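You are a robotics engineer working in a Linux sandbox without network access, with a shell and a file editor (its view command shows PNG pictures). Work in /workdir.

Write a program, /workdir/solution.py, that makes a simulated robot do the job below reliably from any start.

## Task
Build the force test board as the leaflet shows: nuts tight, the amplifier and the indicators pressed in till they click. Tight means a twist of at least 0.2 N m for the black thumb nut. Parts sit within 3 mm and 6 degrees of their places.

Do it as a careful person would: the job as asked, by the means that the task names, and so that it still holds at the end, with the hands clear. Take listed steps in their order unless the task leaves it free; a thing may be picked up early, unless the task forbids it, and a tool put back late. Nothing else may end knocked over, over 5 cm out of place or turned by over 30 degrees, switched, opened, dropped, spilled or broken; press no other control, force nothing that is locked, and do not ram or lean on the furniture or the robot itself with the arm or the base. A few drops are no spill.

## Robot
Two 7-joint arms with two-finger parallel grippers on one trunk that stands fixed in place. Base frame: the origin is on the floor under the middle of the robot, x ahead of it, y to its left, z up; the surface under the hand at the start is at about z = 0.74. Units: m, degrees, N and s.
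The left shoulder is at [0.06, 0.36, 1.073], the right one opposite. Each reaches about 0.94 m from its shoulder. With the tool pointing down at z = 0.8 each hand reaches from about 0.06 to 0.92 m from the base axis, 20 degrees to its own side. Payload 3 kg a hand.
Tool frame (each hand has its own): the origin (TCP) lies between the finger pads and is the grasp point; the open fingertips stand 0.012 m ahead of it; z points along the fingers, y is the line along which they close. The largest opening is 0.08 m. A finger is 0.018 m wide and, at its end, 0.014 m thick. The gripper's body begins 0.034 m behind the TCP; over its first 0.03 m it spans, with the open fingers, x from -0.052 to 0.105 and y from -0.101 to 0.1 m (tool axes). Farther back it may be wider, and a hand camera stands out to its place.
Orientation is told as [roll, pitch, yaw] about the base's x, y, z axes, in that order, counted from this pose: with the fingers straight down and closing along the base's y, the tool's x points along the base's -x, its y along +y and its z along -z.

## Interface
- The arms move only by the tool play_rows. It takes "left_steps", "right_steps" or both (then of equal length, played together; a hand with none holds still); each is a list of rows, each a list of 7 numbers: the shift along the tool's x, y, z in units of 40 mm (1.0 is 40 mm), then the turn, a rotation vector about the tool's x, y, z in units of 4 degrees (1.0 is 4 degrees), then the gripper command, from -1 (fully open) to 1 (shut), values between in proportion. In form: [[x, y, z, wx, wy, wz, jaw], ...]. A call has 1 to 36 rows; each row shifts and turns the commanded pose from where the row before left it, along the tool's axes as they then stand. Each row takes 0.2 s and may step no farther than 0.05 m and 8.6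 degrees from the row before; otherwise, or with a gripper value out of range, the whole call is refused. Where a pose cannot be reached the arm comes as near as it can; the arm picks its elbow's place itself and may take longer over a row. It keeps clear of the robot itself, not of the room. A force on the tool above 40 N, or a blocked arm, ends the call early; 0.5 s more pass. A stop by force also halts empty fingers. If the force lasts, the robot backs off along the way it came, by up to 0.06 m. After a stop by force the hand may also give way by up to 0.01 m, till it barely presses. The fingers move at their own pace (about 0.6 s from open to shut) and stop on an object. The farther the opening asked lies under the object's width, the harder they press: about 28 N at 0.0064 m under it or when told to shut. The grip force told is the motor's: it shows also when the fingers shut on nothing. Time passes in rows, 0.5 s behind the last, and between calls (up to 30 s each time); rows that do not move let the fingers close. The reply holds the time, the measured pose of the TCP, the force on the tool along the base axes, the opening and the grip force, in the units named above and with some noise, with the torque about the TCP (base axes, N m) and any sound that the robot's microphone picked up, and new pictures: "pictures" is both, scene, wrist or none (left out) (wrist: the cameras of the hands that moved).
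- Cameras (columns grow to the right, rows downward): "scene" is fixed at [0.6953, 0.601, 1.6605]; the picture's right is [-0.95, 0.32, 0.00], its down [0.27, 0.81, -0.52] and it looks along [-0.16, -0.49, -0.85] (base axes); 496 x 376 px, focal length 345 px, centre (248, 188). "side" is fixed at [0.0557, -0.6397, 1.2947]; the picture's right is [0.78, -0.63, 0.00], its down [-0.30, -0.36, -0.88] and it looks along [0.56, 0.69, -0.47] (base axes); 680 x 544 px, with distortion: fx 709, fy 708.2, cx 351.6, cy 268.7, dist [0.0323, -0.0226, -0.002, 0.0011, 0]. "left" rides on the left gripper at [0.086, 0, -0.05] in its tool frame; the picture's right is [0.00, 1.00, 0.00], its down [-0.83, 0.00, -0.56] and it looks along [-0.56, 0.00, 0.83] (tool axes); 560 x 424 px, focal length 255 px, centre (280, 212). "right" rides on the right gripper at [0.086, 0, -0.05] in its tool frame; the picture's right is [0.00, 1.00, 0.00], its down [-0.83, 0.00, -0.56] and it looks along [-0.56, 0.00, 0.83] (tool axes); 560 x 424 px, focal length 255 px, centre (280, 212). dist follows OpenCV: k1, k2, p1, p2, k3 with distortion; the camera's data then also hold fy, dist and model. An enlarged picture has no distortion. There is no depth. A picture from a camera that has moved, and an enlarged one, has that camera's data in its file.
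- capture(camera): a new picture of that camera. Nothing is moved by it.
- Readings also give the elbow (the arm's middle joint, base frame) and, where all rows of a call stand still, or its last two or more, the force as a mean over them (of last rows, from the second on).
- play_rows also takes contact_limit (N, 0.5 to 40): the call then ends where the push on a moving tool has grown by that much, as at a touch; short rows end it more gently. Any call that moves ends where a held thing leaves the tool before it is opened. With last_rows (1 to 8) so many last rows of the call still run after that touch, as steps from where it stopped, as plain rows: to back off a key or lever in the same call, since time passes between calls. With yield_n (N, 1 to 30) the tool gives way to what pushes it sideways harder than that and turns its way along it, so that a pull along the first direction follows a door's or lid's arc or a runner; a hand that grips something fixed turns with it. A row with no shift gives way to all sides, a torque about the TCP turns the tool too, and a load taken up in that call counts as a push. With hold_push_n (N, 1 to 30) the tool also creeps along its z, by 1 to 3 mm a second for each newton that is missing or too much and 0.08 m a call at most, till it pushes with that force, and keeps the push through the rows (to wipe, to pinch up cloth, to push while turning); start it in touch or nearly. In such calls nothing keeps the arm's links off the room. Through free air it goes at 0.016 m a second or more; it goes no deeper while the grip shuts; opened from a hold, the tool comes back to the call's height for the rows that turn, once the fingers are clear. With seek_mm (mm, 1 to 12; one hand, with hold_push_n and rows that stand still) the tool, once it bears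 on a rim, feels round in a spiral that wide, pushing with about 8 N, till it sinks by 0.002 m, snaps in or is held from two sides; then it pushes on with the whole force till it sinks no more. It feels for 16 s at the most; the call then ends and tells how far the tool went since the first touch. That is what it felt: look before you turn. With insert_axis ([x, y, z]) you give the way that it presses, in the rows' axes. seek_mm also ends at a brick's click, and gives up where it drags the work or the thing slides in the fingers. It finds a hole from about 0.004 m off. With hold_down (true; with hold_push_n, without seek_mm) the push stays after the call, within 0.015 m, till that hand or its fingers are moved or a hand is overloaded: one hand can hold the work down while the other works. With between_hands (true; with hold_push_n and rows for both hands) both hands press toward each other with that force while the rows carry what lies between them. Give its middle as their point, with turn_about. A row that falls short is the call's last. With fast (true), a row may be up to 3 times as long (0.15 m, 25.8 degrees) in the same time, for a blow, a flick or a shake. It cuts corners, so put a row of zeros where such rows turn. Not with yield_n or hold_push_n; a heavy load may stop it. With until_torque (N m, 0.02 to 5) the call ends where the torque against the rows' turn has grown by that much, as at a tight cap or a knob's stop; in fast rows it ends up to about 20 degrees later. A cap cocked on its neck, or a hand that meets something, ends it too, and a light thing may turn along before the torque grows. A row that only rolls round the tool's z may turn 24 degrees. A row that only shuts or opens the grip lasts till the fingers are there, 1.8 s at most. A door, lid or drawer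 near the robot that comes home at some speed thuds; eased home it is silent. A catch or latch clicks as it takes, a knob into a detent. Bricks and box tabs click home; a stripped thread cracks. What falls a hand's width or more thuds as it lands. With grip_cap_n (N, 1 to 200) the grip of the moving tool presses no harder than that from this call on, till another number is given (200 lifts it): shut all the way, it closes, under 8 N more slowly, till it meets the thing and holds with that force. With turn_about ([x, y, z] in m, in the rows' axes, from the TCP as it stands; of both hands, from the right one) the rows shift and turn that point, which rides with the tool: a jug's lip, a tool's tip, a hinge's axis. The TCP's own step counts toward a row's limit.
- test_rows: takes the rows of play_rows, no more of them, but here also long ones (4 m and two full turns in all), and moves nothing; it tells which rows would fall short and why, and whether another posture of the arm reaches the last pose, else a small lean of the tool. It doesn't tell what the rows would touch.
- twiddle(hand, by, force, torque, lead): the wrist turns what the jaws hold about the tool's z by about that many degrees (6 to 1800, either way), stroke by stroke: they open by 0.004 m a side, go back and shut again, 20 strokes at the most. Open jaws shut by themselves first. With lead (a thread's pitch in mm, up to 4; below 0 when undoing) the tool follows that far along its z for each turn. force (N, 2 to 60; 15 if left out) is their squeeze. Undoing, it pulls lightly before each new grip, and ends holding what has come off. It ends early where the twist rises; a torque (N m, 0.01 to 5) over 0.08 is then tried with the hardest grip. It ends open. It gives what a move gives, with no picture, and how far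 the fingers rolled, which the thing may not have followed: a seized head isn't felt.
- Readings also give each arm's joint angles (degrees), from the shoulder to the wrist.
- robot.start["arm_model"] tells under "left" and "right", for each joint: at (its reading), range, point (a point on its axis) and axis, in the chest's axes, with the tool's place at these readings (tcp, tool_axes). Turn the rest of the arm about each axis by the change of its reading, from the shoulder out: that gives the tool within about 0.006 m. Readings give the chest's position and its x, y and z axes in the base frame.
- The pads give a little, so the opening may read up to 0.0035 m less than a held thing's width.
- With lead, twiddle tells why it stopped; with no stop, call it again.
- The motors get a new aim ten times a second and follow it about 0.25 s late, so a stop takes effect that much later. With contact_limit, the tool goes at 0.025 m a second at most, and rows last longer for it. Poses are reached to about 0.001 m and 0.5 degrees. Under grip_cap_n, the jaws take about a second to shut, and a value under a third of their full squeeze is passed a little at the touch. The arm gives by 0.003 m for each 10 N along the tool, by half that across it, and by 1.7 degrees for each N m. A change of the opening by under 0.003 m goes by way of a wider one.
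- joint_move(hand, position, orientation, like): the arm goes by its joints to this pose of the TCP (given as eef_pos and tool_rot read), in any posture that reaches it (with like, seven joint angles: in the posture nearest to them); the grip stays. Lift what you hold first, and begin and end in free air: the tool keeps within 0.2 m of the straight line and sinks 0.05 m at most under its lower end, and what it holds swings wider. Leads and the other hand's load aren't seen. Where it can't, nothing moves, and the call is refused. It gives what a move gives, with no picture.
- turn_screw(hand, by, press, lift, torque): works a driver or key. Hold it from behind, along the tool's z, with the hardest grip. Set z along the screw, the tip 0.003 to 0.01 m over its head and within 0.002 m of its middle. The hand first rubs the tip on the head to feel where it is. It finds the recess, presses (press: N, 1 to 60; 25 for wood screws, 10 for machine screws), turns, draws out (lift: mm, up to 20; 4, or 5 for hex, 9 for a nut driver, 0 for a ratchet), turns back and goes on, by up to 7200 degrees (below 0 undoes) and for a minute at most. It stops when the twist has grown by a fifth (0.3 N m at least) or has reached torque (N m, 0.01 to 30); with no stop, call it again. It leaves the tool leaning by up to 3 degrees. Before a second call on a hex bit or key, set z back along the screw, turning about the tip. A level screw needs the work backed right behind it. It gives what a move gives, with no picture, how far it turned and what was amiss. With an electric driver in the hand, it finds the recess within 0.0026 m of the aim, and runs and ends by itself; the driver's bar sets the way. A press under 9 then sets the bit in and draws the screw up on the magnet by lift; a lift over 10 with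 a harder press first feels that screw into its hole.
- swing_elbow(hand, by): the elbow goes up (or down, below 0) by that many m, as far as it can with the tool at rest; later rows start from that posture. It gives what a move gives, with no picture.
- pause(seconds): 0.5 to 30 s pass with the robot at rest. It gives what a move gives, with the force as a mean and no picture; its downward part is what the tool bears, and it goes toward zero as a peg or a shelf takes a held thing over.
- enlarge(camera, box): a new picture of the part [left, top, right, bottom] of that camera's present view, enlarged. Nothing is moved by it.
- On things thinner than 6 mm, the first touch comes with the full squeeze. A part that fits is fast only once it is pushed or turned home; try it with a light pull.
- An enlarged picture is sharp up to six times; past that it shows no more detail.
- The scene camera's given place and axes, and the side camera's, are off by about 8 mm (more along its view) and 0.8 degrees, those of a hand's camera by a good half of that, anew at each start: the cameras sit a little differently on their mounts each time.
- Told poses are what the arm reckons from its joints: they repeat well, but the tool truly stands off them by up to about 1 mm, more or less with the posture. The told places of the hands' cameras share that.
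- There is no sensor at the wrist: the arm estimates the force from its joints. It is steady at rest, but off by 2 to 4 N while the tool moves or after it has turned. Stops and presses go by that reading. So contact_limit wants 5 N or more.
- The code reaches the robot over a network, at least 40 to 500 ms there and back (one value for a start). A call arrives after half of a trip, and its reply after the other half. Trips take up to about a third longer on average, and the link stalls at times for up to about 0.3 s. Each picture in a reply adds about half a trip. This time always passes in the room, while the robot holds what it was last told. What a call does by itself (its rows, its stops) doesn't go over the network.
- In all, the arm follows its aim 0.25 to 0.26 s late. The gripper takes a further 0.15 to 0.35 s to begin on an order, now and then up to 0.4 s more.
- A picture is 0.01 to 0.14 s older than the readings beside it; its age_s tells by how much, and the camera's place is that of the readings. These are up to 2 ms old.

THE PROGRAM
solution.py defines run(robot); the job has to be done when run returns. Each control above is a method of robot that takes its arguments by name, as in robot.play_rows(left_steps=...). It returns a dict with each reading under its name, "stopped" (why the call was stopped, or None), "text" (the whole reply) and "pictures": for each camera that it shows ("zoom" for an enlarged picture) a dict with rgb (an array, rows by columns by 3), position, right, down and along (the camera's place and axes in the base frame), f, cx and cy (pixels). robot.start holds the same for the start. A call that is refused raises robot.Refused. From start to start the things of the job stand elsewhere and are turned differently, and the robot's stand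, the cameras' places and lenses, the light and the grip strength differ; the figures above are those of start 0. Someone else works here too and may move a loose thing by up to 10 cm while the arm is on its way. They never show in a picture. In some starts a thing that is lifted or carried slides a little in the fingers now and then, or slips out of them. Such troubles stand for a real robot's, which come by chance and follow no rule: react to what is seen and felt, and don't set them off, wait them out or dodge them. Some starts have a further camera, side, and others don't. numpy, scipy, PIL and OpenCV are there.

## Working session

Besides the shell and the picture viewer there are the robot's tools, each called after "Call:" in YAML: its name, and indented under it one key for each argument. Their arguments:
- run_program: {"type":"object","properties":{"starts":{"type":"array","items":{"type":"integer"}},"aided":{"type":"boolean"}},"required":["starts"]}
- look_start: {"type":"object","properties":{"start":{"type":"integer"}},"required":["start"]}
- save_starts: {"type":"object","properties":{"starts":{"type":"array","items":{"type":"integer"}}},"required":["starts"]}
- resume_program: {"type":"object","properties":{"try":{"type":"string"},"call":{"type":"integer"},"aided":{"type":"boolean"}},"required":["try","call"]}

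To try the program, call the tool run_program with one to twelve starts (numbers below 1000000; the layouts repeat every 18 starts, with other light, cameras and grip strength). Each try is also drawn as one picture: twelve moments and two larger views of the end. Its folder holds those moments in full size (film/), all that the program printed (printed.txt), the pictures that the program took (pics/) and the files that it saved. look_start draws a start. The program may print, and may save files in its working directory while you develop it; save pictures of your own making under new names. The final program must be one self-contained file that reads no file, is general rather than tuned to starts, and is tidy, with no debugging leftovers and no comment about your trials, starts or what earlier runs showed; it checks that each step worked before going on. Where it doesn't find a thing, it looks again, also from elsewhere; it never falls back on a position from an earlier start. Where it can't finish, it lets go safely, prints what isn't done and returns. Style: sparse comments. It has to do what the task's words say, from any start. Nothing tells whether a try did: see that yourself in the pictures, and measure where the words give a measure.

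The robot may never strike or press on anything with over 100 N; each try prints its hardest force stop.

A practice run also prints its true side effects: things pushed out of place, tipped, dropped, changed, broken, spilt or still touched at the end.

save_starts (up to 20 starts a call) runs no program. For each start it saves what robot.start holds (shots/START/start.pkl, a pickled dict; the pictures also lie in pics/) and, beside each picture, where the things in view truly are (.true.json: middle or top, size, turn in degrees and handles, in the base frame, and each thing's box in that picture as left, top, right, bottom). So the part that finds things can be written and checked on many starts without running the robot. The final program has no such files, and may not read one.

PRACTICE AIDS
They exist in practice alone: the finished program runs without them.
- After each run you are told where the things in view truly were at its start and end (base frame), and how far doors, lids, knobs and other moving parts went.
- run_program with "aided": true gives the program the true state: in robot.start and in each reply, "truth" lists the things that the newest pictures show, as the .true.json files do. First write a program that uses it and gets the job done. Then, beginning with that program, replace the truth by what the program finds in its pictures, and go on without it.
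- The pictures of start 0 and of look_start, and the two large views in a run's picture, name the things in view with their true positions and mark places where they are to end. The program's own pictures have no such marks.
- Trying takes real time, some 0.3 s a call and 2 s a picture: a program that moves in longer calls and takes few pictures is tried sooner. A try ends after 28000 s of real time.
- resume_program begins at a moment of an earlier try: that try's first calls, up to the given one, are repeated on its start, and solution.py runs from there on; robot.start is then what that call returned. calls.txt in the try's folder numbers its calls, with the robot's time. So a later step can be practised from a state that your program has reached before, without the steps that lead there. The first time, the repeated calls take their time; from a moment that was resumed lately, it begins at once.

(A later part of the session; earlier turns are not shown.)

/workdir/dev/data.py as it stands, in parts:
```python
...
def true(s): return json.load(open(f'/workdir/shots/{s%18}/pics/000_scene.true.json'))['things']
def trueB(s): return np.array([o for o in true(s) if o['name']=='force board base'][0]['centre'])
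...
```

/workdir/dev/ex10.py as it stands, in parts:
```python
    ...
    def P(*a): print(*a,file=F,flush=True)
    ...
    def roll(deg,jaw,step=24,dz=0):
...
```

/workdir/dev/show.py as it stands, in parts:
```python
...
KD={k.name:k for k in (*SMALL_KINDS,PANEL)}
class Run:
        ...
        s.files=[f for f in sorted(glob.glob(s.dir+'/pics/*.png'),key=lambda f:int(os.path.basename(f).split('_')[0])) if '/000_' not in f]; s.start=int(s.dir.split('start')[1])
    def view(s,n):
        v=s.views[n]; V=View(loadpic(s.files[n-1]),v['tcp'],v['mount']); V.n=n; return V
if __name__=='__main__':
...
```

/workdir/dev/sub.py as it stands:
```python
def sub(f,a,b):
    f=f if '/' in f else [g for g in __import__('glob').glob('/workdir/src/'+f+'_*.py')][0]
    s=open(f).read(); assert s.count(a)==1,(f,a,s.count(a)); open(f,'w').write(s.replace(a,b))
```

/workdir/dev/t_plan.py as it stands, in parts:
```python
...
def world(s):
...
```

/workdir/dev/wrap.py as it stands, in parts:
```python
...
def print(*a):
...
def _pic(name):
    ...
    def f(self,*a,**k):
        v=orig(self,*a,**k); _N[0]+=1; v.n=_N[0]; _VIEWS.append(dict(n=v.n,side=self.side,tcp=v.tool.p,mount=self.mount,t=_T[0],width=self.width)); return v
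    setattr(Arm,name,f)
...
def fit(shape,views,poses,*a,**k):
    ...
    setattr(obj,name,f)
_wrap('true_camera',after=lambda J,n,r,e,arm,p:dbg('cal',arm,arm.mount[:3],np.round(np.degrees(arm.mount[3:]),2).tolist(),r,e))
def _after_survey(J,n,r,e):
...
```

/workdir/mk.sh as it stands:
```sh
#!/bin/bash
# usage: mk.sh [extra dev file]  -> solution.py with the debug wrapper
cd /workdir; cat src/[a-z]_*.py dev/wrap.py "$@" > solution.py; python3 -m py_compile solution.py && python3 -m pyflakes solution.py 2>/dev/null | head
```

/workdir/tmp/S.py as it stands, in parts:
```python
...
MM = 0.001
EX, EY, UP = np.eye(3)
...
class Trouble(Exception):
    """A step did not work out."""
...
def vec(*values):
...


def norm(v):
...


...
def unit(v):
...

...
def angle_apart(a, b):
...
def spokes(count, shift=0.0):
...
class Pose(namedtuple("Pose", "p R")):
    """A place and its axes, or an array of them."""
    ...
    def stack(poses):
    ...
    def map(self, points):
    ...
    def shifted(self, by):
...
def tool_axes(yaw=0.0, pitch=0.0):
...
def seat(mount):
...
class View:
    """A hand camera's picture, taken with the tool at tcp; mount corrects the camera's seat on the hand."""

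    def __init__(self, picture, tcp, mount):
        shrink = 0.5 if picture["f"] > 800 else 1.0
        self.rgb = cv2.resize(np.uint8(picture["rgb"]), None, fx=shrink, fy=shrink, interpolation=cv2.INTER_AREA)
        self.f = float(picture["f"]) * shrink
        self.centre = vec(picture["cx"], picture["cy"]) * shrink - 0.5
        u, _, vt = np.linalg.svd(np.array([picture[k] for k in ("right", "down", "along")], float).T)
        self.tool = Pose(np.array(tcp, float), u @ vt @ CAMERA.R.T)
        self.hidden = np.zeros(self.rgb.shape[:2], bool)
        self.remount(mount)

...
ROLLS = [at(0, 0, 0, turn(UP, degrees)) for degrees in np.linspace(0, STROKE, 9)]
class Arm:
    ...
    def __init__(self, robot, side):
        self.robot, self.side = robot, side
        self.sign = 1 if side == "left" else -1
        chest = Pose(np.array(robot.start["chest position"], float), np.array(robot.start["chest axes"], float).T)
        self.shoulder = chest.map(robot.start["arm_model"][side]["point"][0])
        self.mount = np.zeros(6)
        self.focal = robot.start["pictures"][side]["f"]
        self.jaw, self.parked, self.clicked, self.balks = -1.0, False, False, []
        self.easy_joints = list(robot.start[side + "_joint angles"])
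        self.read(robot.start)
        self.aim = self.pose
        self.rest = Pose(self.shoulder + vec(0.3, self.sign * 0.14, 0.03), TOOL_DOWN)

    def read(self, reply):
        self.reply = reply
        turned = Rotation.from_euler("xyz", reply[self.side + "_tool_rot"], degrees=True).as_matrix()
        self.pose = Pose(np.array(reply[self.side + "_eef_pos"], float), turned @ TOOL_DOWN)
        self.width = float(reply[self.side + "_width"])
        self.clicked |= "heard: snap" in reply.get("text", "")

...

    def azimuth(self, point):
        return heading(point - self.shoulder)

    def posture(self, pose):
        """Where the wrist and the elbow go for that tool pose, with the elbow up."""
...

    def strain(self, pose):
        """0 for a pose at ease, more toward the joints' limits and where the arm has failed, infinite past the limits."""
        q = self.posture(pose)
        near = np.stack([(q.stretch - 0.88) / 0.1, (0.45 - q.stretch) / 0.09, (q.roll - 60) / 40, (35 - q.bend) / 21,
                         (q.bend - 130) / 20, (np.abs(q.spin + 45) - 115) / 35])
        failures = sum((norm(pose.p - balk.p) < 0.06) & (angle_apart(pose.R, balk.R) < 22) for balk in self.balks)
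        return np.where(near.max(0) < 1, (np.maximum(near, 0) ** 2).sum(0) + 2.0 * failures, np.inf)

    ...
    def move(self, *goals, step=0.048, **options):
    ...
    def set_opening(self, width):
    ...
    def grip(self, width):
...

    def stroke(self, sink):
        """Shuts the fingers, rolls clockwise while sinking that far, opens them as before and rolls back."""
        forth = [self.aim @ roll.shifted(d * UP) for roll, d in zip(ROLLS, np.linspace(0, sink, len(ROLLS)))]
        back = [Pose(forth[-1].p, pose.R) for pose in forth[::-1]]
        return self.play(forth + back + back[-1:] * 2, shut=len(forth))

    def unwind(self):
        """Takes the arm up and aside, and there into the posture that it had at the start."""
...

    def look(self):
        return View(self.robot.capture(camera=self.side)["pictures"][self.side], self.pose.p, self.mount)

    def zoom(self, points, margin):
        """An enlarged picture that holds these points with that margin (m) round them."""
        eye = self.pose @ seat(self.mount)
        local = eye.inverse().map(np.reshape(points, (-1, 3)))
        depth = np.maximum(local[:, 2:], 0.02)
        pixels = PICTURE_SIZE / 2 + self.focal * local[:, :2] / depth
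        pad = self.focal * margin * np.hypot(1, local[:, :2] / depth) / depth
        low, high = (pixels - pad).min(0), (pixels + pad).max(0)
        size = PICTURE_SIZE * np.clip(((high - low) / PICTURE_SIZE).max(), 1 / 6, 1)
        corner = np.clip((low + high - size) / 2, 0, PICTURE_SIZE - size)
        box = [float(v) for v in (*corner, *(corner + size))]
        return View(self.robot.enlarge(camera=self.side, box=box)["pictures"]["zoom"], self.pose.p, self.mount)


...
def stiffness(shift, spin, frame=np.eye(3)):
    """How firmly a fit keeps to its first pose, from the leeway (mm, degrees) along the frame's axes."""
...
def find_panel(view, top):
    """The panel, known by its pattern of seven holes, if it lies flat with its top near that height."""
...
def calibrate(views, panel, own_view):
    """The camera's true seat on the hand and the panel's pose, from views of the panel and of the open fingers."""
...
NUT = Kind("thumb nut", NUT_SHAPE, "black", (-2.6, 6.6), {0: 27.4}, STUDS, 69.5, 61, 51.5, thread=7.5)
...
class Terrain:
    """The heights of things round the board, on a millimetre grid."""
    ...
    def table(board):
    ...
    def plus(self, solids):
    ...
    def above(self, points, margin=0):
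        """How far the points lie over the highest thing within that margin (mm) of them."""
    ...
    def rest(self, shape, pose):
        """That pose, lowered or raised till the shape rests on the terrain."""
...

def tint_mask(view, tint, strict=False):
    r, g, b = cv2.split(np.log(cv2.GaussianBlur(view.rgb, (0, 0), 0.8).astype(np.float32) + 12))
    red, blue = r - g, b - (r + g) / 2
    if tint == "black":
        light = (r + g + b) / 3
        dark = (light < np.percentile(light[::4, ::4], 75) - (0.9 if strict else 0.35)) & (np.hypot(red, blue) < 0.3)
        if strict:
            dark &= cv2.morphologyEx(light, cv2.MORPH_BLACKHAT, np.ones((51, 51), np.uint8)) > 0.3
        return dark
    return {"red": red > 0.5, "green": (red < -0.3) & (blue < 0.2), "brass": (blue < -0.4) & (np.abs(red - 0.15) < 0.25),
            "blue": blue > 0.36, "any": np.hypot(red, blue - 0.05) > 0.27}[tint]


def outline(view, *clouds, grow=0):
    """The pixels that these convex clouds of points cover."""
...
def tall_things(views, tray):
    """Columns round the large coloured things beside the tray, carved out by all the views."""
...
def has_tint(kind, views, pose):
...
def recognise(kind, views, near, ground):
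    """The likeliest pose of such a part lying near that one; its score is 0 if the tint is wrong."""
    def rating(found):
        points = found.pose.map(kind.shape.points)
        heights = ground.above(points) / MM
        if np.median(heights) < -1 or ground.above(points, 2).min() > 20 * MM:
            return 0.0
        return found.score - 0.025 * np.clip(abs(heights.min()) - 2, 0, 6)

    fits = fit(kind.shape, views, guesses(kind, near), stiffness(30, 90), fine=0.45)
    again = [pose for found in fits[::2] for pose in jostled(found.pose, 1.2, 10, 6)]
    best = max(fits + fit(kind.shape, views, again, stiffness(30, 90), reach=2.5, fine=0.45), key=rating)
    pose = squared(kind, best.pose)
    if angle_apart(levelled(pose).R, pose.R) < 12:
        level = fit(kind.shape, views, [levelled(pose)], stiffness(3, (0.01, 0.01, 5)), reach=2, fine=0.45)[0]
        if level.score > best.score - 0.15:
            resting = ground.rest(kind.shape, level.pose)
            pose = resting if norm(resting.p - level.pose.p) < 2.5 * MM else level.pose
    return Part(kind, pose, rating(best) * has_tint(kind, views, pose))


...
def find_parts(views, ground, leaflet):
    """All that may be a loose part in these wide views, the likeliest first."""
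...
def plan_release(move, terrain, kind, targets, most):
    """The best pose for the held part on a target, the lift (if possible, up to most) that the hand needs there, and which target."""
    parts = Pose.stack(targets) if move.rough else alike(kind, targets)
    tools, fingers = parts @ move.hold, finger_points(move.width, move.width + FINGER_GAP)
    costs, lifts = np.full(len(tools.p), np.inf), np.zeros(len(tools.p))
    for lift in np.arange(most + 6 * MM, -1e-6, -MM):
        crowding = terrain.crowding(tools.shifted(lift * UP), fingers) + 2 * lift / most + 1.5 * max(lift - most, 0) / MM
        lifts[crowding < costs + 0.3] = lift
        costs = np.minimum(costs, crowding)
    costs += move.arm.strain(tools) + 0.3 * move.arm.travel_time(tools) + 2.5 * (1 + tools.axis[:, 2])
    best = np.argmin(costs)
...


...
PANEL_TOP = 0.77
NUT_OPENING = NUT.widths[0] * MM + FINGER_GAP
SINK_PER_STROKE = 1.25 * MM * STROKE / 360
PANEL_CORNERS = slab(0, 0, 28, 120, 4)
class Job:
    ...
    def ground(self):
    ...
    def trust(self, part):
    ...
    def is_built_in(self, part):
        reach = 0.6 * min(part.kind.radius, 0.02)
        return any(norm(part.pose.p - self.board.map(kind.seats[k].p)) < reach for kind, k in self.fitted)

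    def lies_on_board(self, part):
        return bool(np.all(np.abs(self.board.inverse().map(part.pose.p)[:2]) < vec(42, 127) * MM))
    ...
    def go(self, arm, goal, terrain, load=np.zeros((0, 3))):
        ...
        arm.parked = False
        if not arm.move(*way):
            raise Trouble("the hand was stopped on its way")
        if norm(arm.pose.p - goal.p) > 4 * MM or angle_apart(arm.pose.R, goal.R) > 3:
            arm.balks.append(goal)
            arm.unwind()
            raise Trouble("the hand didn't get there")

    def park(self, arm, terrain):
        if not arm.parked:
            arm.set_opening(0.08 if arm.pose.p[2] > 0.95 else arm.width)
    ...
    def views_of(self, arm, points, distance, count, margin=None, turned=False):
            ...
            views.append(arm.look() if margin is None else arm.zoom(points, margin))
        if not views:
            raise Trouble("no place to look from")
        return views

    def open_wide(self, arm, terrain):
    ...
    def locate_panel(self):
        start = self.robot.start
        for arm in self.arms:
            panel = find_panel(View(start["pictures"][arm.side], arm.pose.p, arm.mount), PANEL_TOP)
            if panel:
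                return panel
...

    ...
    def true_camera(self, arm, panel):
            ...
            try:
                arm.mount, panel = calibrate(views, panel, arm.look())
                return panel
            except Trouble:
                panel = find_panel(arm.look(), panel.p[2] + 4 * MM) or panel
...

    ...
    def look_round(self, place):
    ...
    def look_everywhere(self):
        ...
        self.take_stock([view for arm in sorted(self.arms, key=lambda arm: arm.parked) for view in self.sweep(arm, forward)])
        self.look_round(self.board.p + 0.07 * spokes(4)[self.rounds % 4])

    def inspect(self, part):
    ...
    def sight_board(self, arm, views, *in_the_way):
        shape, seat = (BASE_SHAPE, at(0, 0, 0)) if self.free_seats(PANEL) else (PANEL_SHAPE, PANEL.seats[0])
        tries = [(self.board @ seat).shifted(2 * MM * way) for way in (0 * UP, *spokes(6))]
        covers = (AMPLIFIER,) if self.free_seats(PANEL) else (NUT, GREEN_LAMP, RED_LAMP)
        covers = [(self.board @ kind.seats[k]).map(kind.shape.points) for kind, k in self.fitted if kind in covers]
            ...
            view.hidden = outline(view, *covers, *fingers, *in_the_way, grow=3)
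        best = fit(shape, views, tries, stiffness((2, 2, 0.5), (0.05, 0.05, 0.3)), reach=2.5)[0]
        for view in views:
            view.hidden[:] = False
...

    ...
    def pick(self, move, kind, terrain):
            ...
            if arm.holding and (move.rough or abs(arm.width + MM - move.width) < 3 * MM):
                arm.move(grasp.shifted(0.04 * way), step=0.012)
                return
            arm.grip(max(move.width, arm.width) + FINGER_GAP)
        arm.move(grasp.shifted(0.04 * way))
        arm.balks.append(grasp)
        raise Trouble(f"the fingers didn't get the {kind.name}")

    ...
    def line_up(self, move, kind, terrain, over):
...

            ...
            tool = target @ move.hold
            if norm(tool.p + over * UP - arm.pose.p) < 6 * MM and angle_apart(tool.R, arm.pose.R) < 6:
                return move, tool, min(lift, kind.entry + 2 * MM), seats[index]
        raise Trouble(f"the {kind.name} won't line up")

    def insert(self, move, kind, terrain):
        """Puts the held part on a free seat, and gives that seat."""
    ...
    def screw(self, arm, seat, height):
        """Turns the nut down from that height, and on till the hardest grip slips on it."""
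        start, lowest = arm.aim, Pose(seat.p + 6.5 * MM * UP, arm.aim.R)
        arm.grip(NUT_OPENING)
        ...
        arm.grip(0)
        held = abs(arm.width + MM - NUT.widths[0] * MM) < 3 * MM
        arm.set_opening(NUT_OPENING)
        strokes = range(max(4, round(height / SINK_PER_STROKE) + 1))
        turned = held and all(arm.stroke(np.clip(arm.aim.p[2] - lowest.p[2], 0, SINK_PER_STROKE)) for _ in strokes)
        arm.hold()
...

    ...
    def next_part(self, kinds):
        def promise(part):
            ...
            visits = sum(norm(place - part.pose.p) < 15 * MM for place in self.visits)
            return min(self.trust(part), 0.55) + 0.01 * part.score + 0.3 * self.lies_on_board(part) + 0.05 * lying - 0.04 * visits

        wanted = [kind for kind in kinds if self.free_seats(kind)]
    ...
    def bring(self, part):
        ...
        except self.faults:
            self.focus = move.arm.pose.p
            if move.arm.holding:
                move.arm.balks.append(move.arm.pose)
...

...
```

```bash
cd /workdir && python - <<'E'
import sys; sys.path.insert(0,'dev')
from sub import sub
# board
sub('g','''        tries = [(self.board @ seat).shifted(2 * MM * way) for way in (0 * UP, *spokes(6))]
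''','''        expected = self.board @ seat
        tries = [expected.shifted(2 * MM * way) for way in (0 * UP, *spokes(8))]
''')
sub('g','''        best = fit(shape, views, tries, stiffness((2, 2, 0.5), (0.05, 0.05, 0.3)), reach=2.5)[0]
''','''        fits = fit(shape, views, tries, stiffness((2, 2, 0.5), (0.05, 0.05, 0.3)), reach=2.5)
        best = max(fits, key=lambda found: found.support - 1.5 * norm(found.pose.p - expected.p) / MM)
''')
# white balance
sub('a','''    """A hand camera's picture, taken with the tool at tcp; mount corrects the camera's seat on the hand."""

    def __init__(self, picture, tcp, mount):
''','''    """A hand camera's picture, taken with the tool at tcp; mount corrects its seat on the hand, and cast its colours."""

    def __init__(self, picture, tcp, mount, cast):
        self.cast = cast
''')
sub('a','''        self.mount = np.zeros(6)
''','''        self.mount, self.cast = np.zeros(6), np.ones(3)
''')
sub('a','''    def look(self):
        return View(self.robot.capture(camera=self.side)["pictures"][self.side], self.pose.p, self.mount)
''','''    def view(self, picture):
        return View(picture, self.pose.p, self.mount, self.cast)

    def look(self):
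        return self.view(self.robot.capture(camera=self.side)["pictures"][self.side])
''')
sub('a','''View(self.robot.enlarge(camera=self.side, box=box)["pictures"]["zoom"], self.pose.p, self.mount)''','''self.view(self.robot.enlarge(camera=self.side, box=box)["pictures"]["zoom"])''')
sub('g','''        start = self.robot.start
        for arm in self.arms:
            panel = find_panel(View(start["pictures"][arm.side], arm.pose.p, arm.mount), PANEL_TOP)
''','''        for arm in self.arms:
            panel = find_panel(arm.view(self.robot.start["pictures"][arm.side]), PANEL_TOP)
''')
sub('g','''                arm.mount, panel = calibrate(views, panel, arm.look())
''','''                arm.mount, panel = calibrate(views, panel, arm.look())
                arm.cast = colour_cast(views, panel.map(PANEL_CORNERS))
''')
sub('e','''def tint_mask(view, tint, strict=False):
    r, g, b = cv2.split(np.log(cv2.GaussianBlur(view.rgb, (0, 0), 0.8).astype(np.float32) + 12))
''','''def colour_cast(views, corners):
    """A camera's gains for red, green and blue, from the darkest view of a white face."""
    white = min((np.median(view.rgb[outline(view, corners)], 0) for view in views), key=max)
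    return white / white.mean()


def tint_mask(view, tint, strict=False):
    r, g, b = cv2.split(np.log(np.float32(cv2.GaussianBlur(view.rgb, (0, 0), 0.8) / view.cast) + 12))
''')
sub('e','''    return {"red": red > 0.5, "green": (red < -0.3) & (blue < 0.2), "brass": (blue < -0.4) & (np.abs(red - 0.15) < 0.25),
            "blue": blue > 0.36, "any": np.hypot(red, blue - 0.05) > 0.27}[tint]''','''    return {"red": red > 0.5, "green": (red < -0.27) & (blue < 0.16), "brass": (blue < -0.43) & (np.abs(red - 0.17) < 0.25),
            "blue": blue > 0.33, "any": np.hypot(red, blue) > 0.27}[tint]''')
sub('e','''norm(resting.p - level.pose.p) < 2.5 * MM''','''norm(resting.p - level.pose.p) < 4 * MM''')
# buried / priority
sub('g','''        reach = 0.6 * min(part.kind.radius, 0.02)
        return any(norm(part.pose.p - self.board.map(kind.seats[k].p)) < reach for kind, k in self.fitted)
''','''        reach = 0.6 * min(part.kind.radius, 0.02)
        return (any(norm(part.pose.p - self.board.map(kind.seats[k].p)) < reach for kind, k in self.fitted)
                or self.lies_on_board(part) and np.median(self.ground().above(part.points)) < -MM)
''')
sub('g','''            return min(self.trust(part), 0.55) + 0.01 * part.score + 0.3 * self.lies_on_board(part) + 0.05 * lying - 0.04 * visits
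''','''            strayed = part.score > 0.65 and self.lies_on_board(part)
            return min(self.trust(part), 0.55) + 0.01 * part.score + 0.3 * strayed + 0.05 * lying - 0.04 * visits
''')
# strain
sub('a','''    def strain(self, pose):
        """0 for a pose at ease, more toward the joints' limits and where the arm has failed, infinite past the limits."""
        q = self.posture(pose)
        near = np.stack([(q.stretch - 0.88) / 0.1, (0.45 - q.stretch) / 0.09, (q.roll - 60) / 40, (35 - q.bend) / 21,
                         (q.bend - 130) / 20, (np.abs(q.spin + 45) - 115) / 35])
''','''    def strain(self, pose, limit=1.0):
        """0 for a pose at ease, more toward the arm's limits and where it has failed, infinite past the limits."""
        q = self.posture(pose)
        apart = np.minimum(*(norm(place[..., :2] - self.rest.p[:2] * (1, -1)) for place in (pose.p, q.wrist)))
        near = np.stack([(q.stretch - 0.88) / 0.1, (0.45 - q.stretch) / 0.09, (q.roll - 60) / 40, (35 - q.bend) / 21,
                         (q.bend - 130) / 20, (np.abs(q.spin + 45) - 115) / 35, (0.35 - apart) / 0.08])
''')
sub('a','np.where(near.max(0) < 1, ','np.where(near.max(0) < limit, ')
sub('f','costs += move.arm.strain(tools) + 0.3','costs += move.arm.strain(tools, limit=1.2) + 0.3')
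# go, views
sub('g','''        if not arm.move(*way):
            raise Trouble("the hand was stopped on its way")
        if norm(arm.pose.p - goal.p) > 4 * MM or angle_apart(arm.pose.R, goal.R) > 3:
            arm.balks.append(goal)
            arm.unwind()
            raise Trouble("the hand didn't get there")
''','''        if not arm.move(*way):
            raise Trouble("the hand was stopped on its way")
        if not arm.is_near(goal) and arm.is_near(goal, 5):
            arm.move(goal, contact_limit=8)
        if not arm.is_near(goal):
            arm.balks.append(goal)
            arm.unwind()
            raise Trouble("the hand didn't get there")
''')
sub('a','''    def azimuth(self, point):''','''    def is_near(self, goal, slack=1.0):
        return norm(self.pose.p - goal.p) < 4 * MM * slack and angle_apart(self.pose.R, goal.R) < 3 * slack

    def azimuth(self, point):''')
sub('g','''            if norm(tool.p + over * UP - arm.pose.p) < 6 * MM and angle_apart(tool.R, arm.pose.R) < 6:
''','''            if arm.is_near(tool.shifted(over * UP), 1.7):
''')
sub('g','''        if not views:
            raise Trouble("no place to look from")
        return views
''','''        if len(views) < 2:
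            raise Trouble("too few places to look from")
        return views
''')
sub('g','''        self.look_round(self.board.p + 0.07 * spokes(4)[self.rounds % 4])
''','''        with suppress(Trouble):
            self.look_round(self.board.p + 0.07 * spokes(4)[self.rounds % 4])
''')
# slips
sub('g','''                arm.move(grasp.shifted(0.04 * way), step=0.012)
                return
''','''                arm.move(grasp.shifted(0.04 * way), step=0.012)
                if not arm.holding:
                    raise Trouble(f"the {kind.name} has slipped out")
                return
''')
sub('g','''            self.focus = move.arm.pose.p
            if move.arm.holding:''','''            back = move.source.p - move.arm.pose.p
            self.focus = move.arm.pose.p + min(0.08, norm(back)) * unit(back)
            if move.arm.holding:''')
# nuts
sub('g','Pose(seat.p + 6.5 * MM * UP, arm.aim.R)','Pose(seat.p + 7.7 * MM * UP, arm.aim.R)')
sub('g','''        held = abs(arm.width + MM - NUT.widths[0] * MM) < 3 * MM
        arm.set_opening(NUT_OPENING)
        strokes = range(max(4, round(height / SINK_PER_STROKE) + 1))
''','''        held = abs(arm.width + MM - NUT.widths[0] * MM) < 3 * MM
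        strokes = range(max(4 if arm.squeeze > 30 else 8, round(height / SINK_PER_STROKE) + 1))
        arm.set_opening(NUT_OPENING)
''')
sub('a','''        self.width = float(reply[self.side + "_width"])
''','''        self.width, self.squeeze = float(reply[self.side + "_width"]), float(reply[self.side + "_finger_force"])
''')
E
sed -i "s/def view(s,n):/def view(s,n,cast=np.ones(3)):/; s/v\['tcp'\],v\['mount'\]); V.n=n/v['tcp'],v['mount'],v.get('cast',cast)); V.n=n/" dev/show.py
sed -i "s/mount=self.mount,t=/mount=self.mount,cast=self.cast,t=/; s/\.tolist(),r,e))/.tolist(),np.round(arm.cast,2).tolist(),r,e))/" dev/wrap.py
cat dev/t_plan.py | head -40; grep -n "\.score\b" src/*.py | wc -l
```

```text
import sys,time,types; sys.path.insert(0,'/workdir/dev')
from data import *
S=lib(); np.set_printoptions(precision=1,suppress=True,linewidth=200)
from S import *
def world(s):
    f=[f for f in sorted(glob.glob('/workdir/runs/*/W.pkl')) if int(f.split('start')[1].split('/')[0])%18==s][-1]
    W=pickle.load(open(f,'rb')); tray=Pose(*W['tray']); room=Terrain(W['room'][0],np.float32(W['room'][1])/1e4).plus([tray.map(x) for x in BASE_SOLIDS])
    rb=types.SimpleNamespace(start=pickle.load(open(f'/workdir/shots/{s}/start.pkl','rb'))); arms=[Arm(rb,'left'),Arm(rb,'right')]
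    B=trueB(s); B[2]=.7605; parts=[]
    for o in true(s):
        K=[k for k in (*SMALL_KINDS,PANEL) if k.name in o['name']]
        if not K: continue
        K=K[0]; c=np.array(o['centre'])-B+tray.p; t=o['tilt']
        Rs=[rotation(w*np.radians(t))@turn(UP,o['yaw']+90) for w in spokes(72)]
        if K is AMPLIFIER and t==90: Rs=[turn(UP,o['yaw']+90)@turn(EY,90)]
        L=[Pose(*p) for n,p,sc in W['loose'] if n==K.name and norm(p[0]-c)<.008]
        def bad(R):
            e=abs(room.above(Pose(c,R).map(K.shape.points)).min())/MM
            if L: a=angle(R[:,2],L[0].axis); e+=0.05*(min(a,180-a) if K.flips else a)
            return e
        parts.append(Part(K,squared(K,Pose(c,min(Rs,key=bad))),1))
    return arms,tray,room,parts,Pose(*W['leaflet'])
def desc(m,T):
    tool=m.source@m.hold
    return '%s w%.0f p%.0f tilt%.0f c%.1f'%(m.arm.side[0],m.width*1e3,np.degrees(np.arctan2(m.hold.R[2,0],-m.hold.R[2,2])),angle(tool.axis,-UP),T.crowding(Pose.stack([tool]),finger_points(m.width,m.width+FINGER_GAP))[0])
if __name__=='__main__':
  for s in map(int,sys.argv[1:]):
    arms,tray,room,parts,leaf=world(s); built=[]
    for K in (AMPLIFIER,DAMPER,CELL,SPACER,PANEL,NUT,GREEN_LAMP,RED_LAMP):
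        seats=[tray@q for q in K.seats]
        for p in sorted([p for p in parts if p.kind is K],key=lambda p:p.pose.axis[2]):
            parts=[q for q in parts if q is not p]; t=time.time(); out=[]; first=p; d=p.pose.p-tray.p
            if angle(p.pose.axis,UP)>15 or d[1]<-.395 or d[0]>.2 or K is AMPLIFIER:
                T=room.plus([q.pose.map(q.kind.shape.points) for q in parts]+built); goals=[q.shifted(UP*K.entry) for q in seats]
                for leg in range(4):
                    m=plan_move(arms,T,tray,p,goals)
                    if m is None:
                        m=plan_shift(arms,T,tray,p); out.append('ROUGH '+desc(m,T) if m else 'FAIL'); out.append(''); break
                    out.append(desc(m,T))
                    if m.targets is goals: break
22
```

```bash
cd /workdir && python - <<'E'
import sys; sys.path.insert(0,'dev')
from sub import sub
sub('a','''    def stroke(self, sink):
        """Shuts the fingers, rolls clockwise while sinking that far, opens them as before and rolls back."""
        forth = [self.aim @ roll.shifted(d * UP) for roll, d in zip(ROLLS, np.linspace(0, sink, len(ROLLS)))]
''','''    def stroke(self, base, high, low):
        """Shuts the fingers, rolls clockwise while sinking between those heights over base, opens and rolls back."""
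        forth = [(base @ roll).shifted(height * UP) for roll, height in zip(ROLLS, np.linspace(high, low, len(ROLLS)))]
''')
sub('g','''        strokes = range(max(4 if arm.squeeze > 30 else 8, round(height / SINK_PER_STROKE) + 1))
        arm.set_opening(NUT_OPENING)
        turned = held and all(arm.stroke(np.clip(arm.aim.p[2] - lowest.p[2], 0, SINK_PER_STROKE)) for _ in strokes)
''','''        strokes = max(4 if arm.squeeze > 30 else 8, round(height / SINK_PER_STROKE) + 1)
        heights = np.maximum(height - SINK_PER_STROKE * np.arange(strokes + 1), 0)
        arm.set_opening(NUT_OPENING)
        turned = held and all(arm.stroke(lowest, *pair) for pair in zip(heights, heights[1:]))
''')
from t_plan import *
arms,tray,room,parts,leaf=world(11)
for p in ((.59,.2,.818),(.64,.15,.818),(.59,.1,.818),(.59,.01,.818),(.64,-.04,.818),(.59,.3,.818),(.64,-.24,.818)):
    t=Pose.stack([Pose(vec(*p),tool_axes(y)) for y in range(0,360,15)])
    print(p,[(a.side,round(float(a.posture(t).stretch[0]),2),round(float(np.max([a.strain(t@r) for r in ROLLS],0).min()),2)) for a in arms])
E
time python dev/t_plan.py $(seq 0 17) 2>&1 | cut -c1-150 | grep -E "FAIL|ROUGH|\|.*\||Error|line" | head -30
```

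```text
(0.59, 0.2, 0.818) [('left', 0.65, 0.1), ('right', 0.95, 0.52)]
(0.64, 0.15, 0.818) [('left', 0.74, 0.0), ('right', 0.95, 0.54)]
(0.59, 0.1, 0.818) [('left', 0.7, 0.02), ('right', 0.86, 0.0)]
(0.59, 0.01, 0.818) [('left', 0.76, 0.0), ('right', 0.78, 0.0)]
(0.64, -0.04, 0.818) [('left', 0.86, 0.0), ('right', 0.8, 0.0)]
(0.59, 0.3, 0.818) [('left', 0.62, 0.16), ('right', 1.06, inf)]
(0.64, -0.24, 0.818) [('left', 1.04, inf), ('right', 0.7, 0.02)]
0 | indi | [ 227 -208  -13] | t90 h-175 | 12s | r w14 p-75 tilt15 c2.6 | -> [ -49 -260] t90 | l w14 p-41 tilt49 c1.2
1 | ampl | [  51 -422   -8] | t0 h0 | 0s | r w30 p30 tilt30 c1.2
1 | indi | [ -54 -445  -13] | t90 h90 | 14s | r w14 p-45 tilt45 c2.6 | -> [-160 -119] t90 | r w14 p-41 tilt49 c2.0
1 | indi | [186  55 -13] | t90 h-175 | 15s | l w14 p75 tilt15 c2.4 | -> [ -50 -259] t90 | l w14 p-41 tilt49 c0.9
2 | nut | [ -73 -397   -8] | t52 h-90 | 2s | r w27 p-49 tilt3 c0.7
2 | indi | [  34 -448  -13] | t90 h105 | 3s | ROUGH r w15 p-48 tilt42 cinf | 
2 | indi | [-141 -214  -13] | t90 h-5 | 14s | r w14 p-75 tilt15 c0.1 | -> [-49 180] t90 | r w14 p-41 tilt49 c1.2
4 | ampl | [  -1 -425   -8] | t0 h0 | 0s | r w52 p41 tilt41 c0.3
4 | indi | [-190   26  -13] | t90 h-0 | 15s | r w14 p-90 tilt0 c0.0 | -> [ -49 -260] t90 | l w14 p-41 tilt49 c0.9
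4 | indi | [-141 -376  -13] | t90 h-5 | 11s | r w22 p180 tilt15 c0.7 | -> [ -49 -260] t90 | l w14 p-41 tilt49 c0.9
5 | nut | [ 210 -383  -13] | t180 h170 | 14s | r w27 p150 tilt30 c1.6 | -> [ -49 -260] t90 | r w27 p-49 tilt41 c0.0
5 | indi | [   4 -439   -9] | t0 h0 | 2s | l w14 p-30 tilt30 c2.0
6 | indi | [206 -15  -9] | t146 h140 | 2s | ROUGH l w18 p129 tilt24 cinf | 
7 | spac | [-95 204  -8] | t90 h180 | 2s | l w24 p-53 tilt37 c0.7
7 | indi | [ 190 -148  -13] | t90 h-130 | 1s | ROUGH l w21 p72 tilt18 c0.0 | 
7 | indi | [  45 -434   -9] | t0 h0 | 2s | r w14 p37 tilt37 c1.2
8 | indi | [  43 -437   -9] | t0 h0 | 1s | r w14 p37 tilt37 c1.2
8 | indi | [  98 -441  -13] | t90 h120 | 3s | ROUGH r w18 p-60 tilt30 c0.2 | 
10 | indi | [-194 -342  -13] | t90 h10 | 11s | r w22 p180 tilt0 c1.2 | -> [-49 180] t90 | r w14 p-41 tilt49 c0.9
11 | ampl | [-100 -382   -5] | t90 h28 | 11s | r w52 p-75 tilt15 c1.2 | -> [ -49 -260] t90 | l w52 p53 tilt37 c1.9
11 | nut | [ 183 -293   -8] | t48 h-0 | 2s | r w27 p-49 tilt1 c0.8
13 | nut | [  73 -427  -13] | t0 h0 | 2s | r w27 p37 tilt37 c0.8
14 | nut | [  -1 -441  -13] | t0 h0 | 1s | r w27 p45 tilt45 c2.5
14 | indi | [  50 -439   -9] | t0 h0 | 1s | r w14 p41 tilt41 c1.3
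15 | indi | [  87 -432   -9] | t0 h0 | 1s | r w14 p30 tilt30 c0.0
15 | indi | [ 223 -234   -9] | t0 h0 | 1s | r w14 p30 tilt30 c0.0
16 | nut | [ -46 -427  -13] | t0 h0 | 2s | r w27 p37 tilt37 c1.9
16 | indi | [  25 -439   -9] | t0 h0 | 3s | r w14 p37 tilt37 c1.2
17 | nut | [ -27 -428  -13] | t0 h0 | 1s | r w27 p37 tilt37 c1.9
real	3m38.959s
user	3m38.382s
sys	0m0.366s
```

```bash
cd /workdir && python - <<'E'
import sys; sys.path.insert(0,'dev')
from sub import sub
sub('g','''+ 3 * np.max([arm.strain(tools @ roll)''','''+ 8 * np.max([arm.strain(tools @ roll)''')
E
cat > dev/t_stock.py <<'E'
import sys; sys.path.insert(0,'/workdir/dev')
from t_false import *
from multiprocessing import Pool
def one(d):
    R=Run(os.path.basename(d)); W,tray,done,ground=world(R); panel=[Pose(*p) for n,p,s in W['loose'] if n=='panel'][0]
    ns=json.loads(re.search(r'stock (\[.*?\])',open(d+'/log.txt').read()).group(1))
    cast={s:colour_cast([R.view(n) for n in [n for n,v in R.views.items() if v['side']==s][:4]],panel.map(PANEL_CORNERS)) for s in('left','right')}
    views=[R.view(n,cast[R.views[n]['side']]) for n in ns]
    found=find_parts(views,ground(0).plus([panel.map(PANEL_SHAPE.points)]),Pose(*W['leaflet']))
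    B=trueB(R.start); B[2]=.7605; out=[]; used=set()
    for o in true(R.start):
        K=[k for k in SMALL_KINDS if k.name in o['name']]
        if not K: continue
        c=np.array(o['centre'])-B+tray.p; m=[p for p in found if norm(p.pose.p-c)<.012]; used|={id(p) for p in m}
        old=[(n,s) for n,p,s in W['loose'] if norm(p[0]-c)<.012]
        if not m or m[0].kind is not K[0] or m[0].score<.5: out.append('%s:%s old %s'%(K[0].name,m and (m[0].kind.name,round(m[0].score,2)),[(n,round(s,2)) for n,s in old]))
    tall=tall_things(views,tray); oldroom=Terrain(W['room'][0],np.float32(W['room'][1])/1e4); new=Terrain.table(tray).plus(tall)
    ins=[]
    for r in R.rec:
        if r['tag']=='inspect' and R.start==67 and r['views'][0] in(40,45): ins.append(has_tint(KD[r['kind']],[R.view(n,cast['left']) for n in r['views']],Pose(*r['pose'])))
    return '%d %s false %s tall cells %d, higher than old %d %s'%(R.start,out,[round(p.score,2) for p in found if id(p) not in used and p.score>.45],(new.height>.76).sum(),(new.height>oldroom.height+.02).sum(),ins)
if __name__=='__main__':
    with Pool(4) as P:
        for r in P.imap(one,sorted(glob.glob('runs/01[36]_start*'))): print(r,flush=True)
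E
nproc; time python dev/t_stock.py
```

```text
2
55 ["load cell:('load cell', np.float64(0.45)) old [('load cell', np.float64(0.45))]", "brass spacer:('brass spacer', np.float64(0.42)) old [('brass spacer', np.float64(0.41))]"] false [np.float64(0.54), np.float64(0.53)] tall cells 16132, higher than old 0 []
56 ["load cell:('load cell', np.float64(0.47)) old [('load cell', np.float64(0.47))]"] false [np.float64(0.51), np.float64(0.45)] tall cells 13132, higher than old 0 []
57 ["thumb nut:('thumb nut', np.float64(0.49)) old [('thumb nut', np.float64(0.51))]", "thumb nut:('thumb nut', np.float64(0.4)) old [('thumb nut', np.float64(0.4))]"] false [np.float64(0.48)] tall cells 11492, higher than old 0 []
58 ["thumb nut:('thumb nut', np.float64(0.5)) old [('thumb nut', np.float64(0.5))]"] false [np.float64(0.55), np.float64(0.53)] tall cells 15876, higher than old 0 []
59 ["thumb nut:('thumb nut', np.float64(0.33)) old [('thumb nut', np.float64(0.31))]"] false [] tall cells 16473, higher than old 0 []
60 ["red indicator:('red indicator', np.float64(0.47)) old [('red indicator', np.float64(0.48))]"] false [np.float64(0.54), np.float64(0.52), np.float64(0.47)] tall cells 16098, higher than old 0 []
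61 [] false [np.float64(0.53), np.float64(0.48), np.float64(0.46)] tall cells 15707, higher than old 0 []
62 [] false [np.float64(0.54), np.float64(0.5)] tall cells 15798, higher than old 0 []
63 ["brass spacer:('brass spacer', np.float64(0.48)) old [('brass spacer', np.float64(0.47))]"] false [np.float64(0.52)] tall cells 15833, higher than old 0 []
64 [] false [np.float64(0.51), np.float64(0.47)] tall cells 16292, higher than old 25 []
65 ['load cell:[] old []'] false [np.float64(0.58), np.float64(0.53), np.float64(0.52), np.float64(0.46), np.float64(0.46)] tall cells 15467, higher than old 0 []
66 [] false [np.float64(0.55), np.float64(0.49), np.float64(0.48)] tall cells 16762, higher than old 0 []
67 [] false [np.float64(0.47)] tall cells 12093, higher than old 0 [True, True, True, True]
68 ["brass spacer:('brass spacer', np.float64(0.35)) old [('brass spacer', np.float64(0.37))]"] false [np.float64(0.56), np.float64(0.53), np.float64(0.53), np.float64(0.5), np.float64(0.49)] tall cells 16067, higher than old 0 []
69 ["brass spacer:('brass spacer', np.float64(0.36)) old [('brass spacer', np.float64(0.36))]", "load cell:('load cell', np.float64(0.49)) old [('load cell', np.float64(0.49))]"] false [np.float64(0.51), np.float64(0.51), np.float64(0.5), np.float64(0.46)] tall cells 15582, higher than old 0 []
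70 [] false [np.float64(0.6), np.float64(0.55), np.float64(0.51), np.float64(0.49), np.float64(0.46)] tall cells 16567, higher than old 500 []
71 [] false [np.float64(0.54), np.float64(0.54), np.float64(0.51)] tall cells 15858, higher than old 45 []
72 [] false [np.float64(0.51), np.float64(0.49)] tall cells 16202, higher than old 0 []
real	3m32.155s
user	6m53.538s
sys	0m1.213s
```

```bash
cd /workdir && ./mk.sh && rm -rf src_021 && cp -r src src_021
python -c "import solution"
```

```text
(no output)
```

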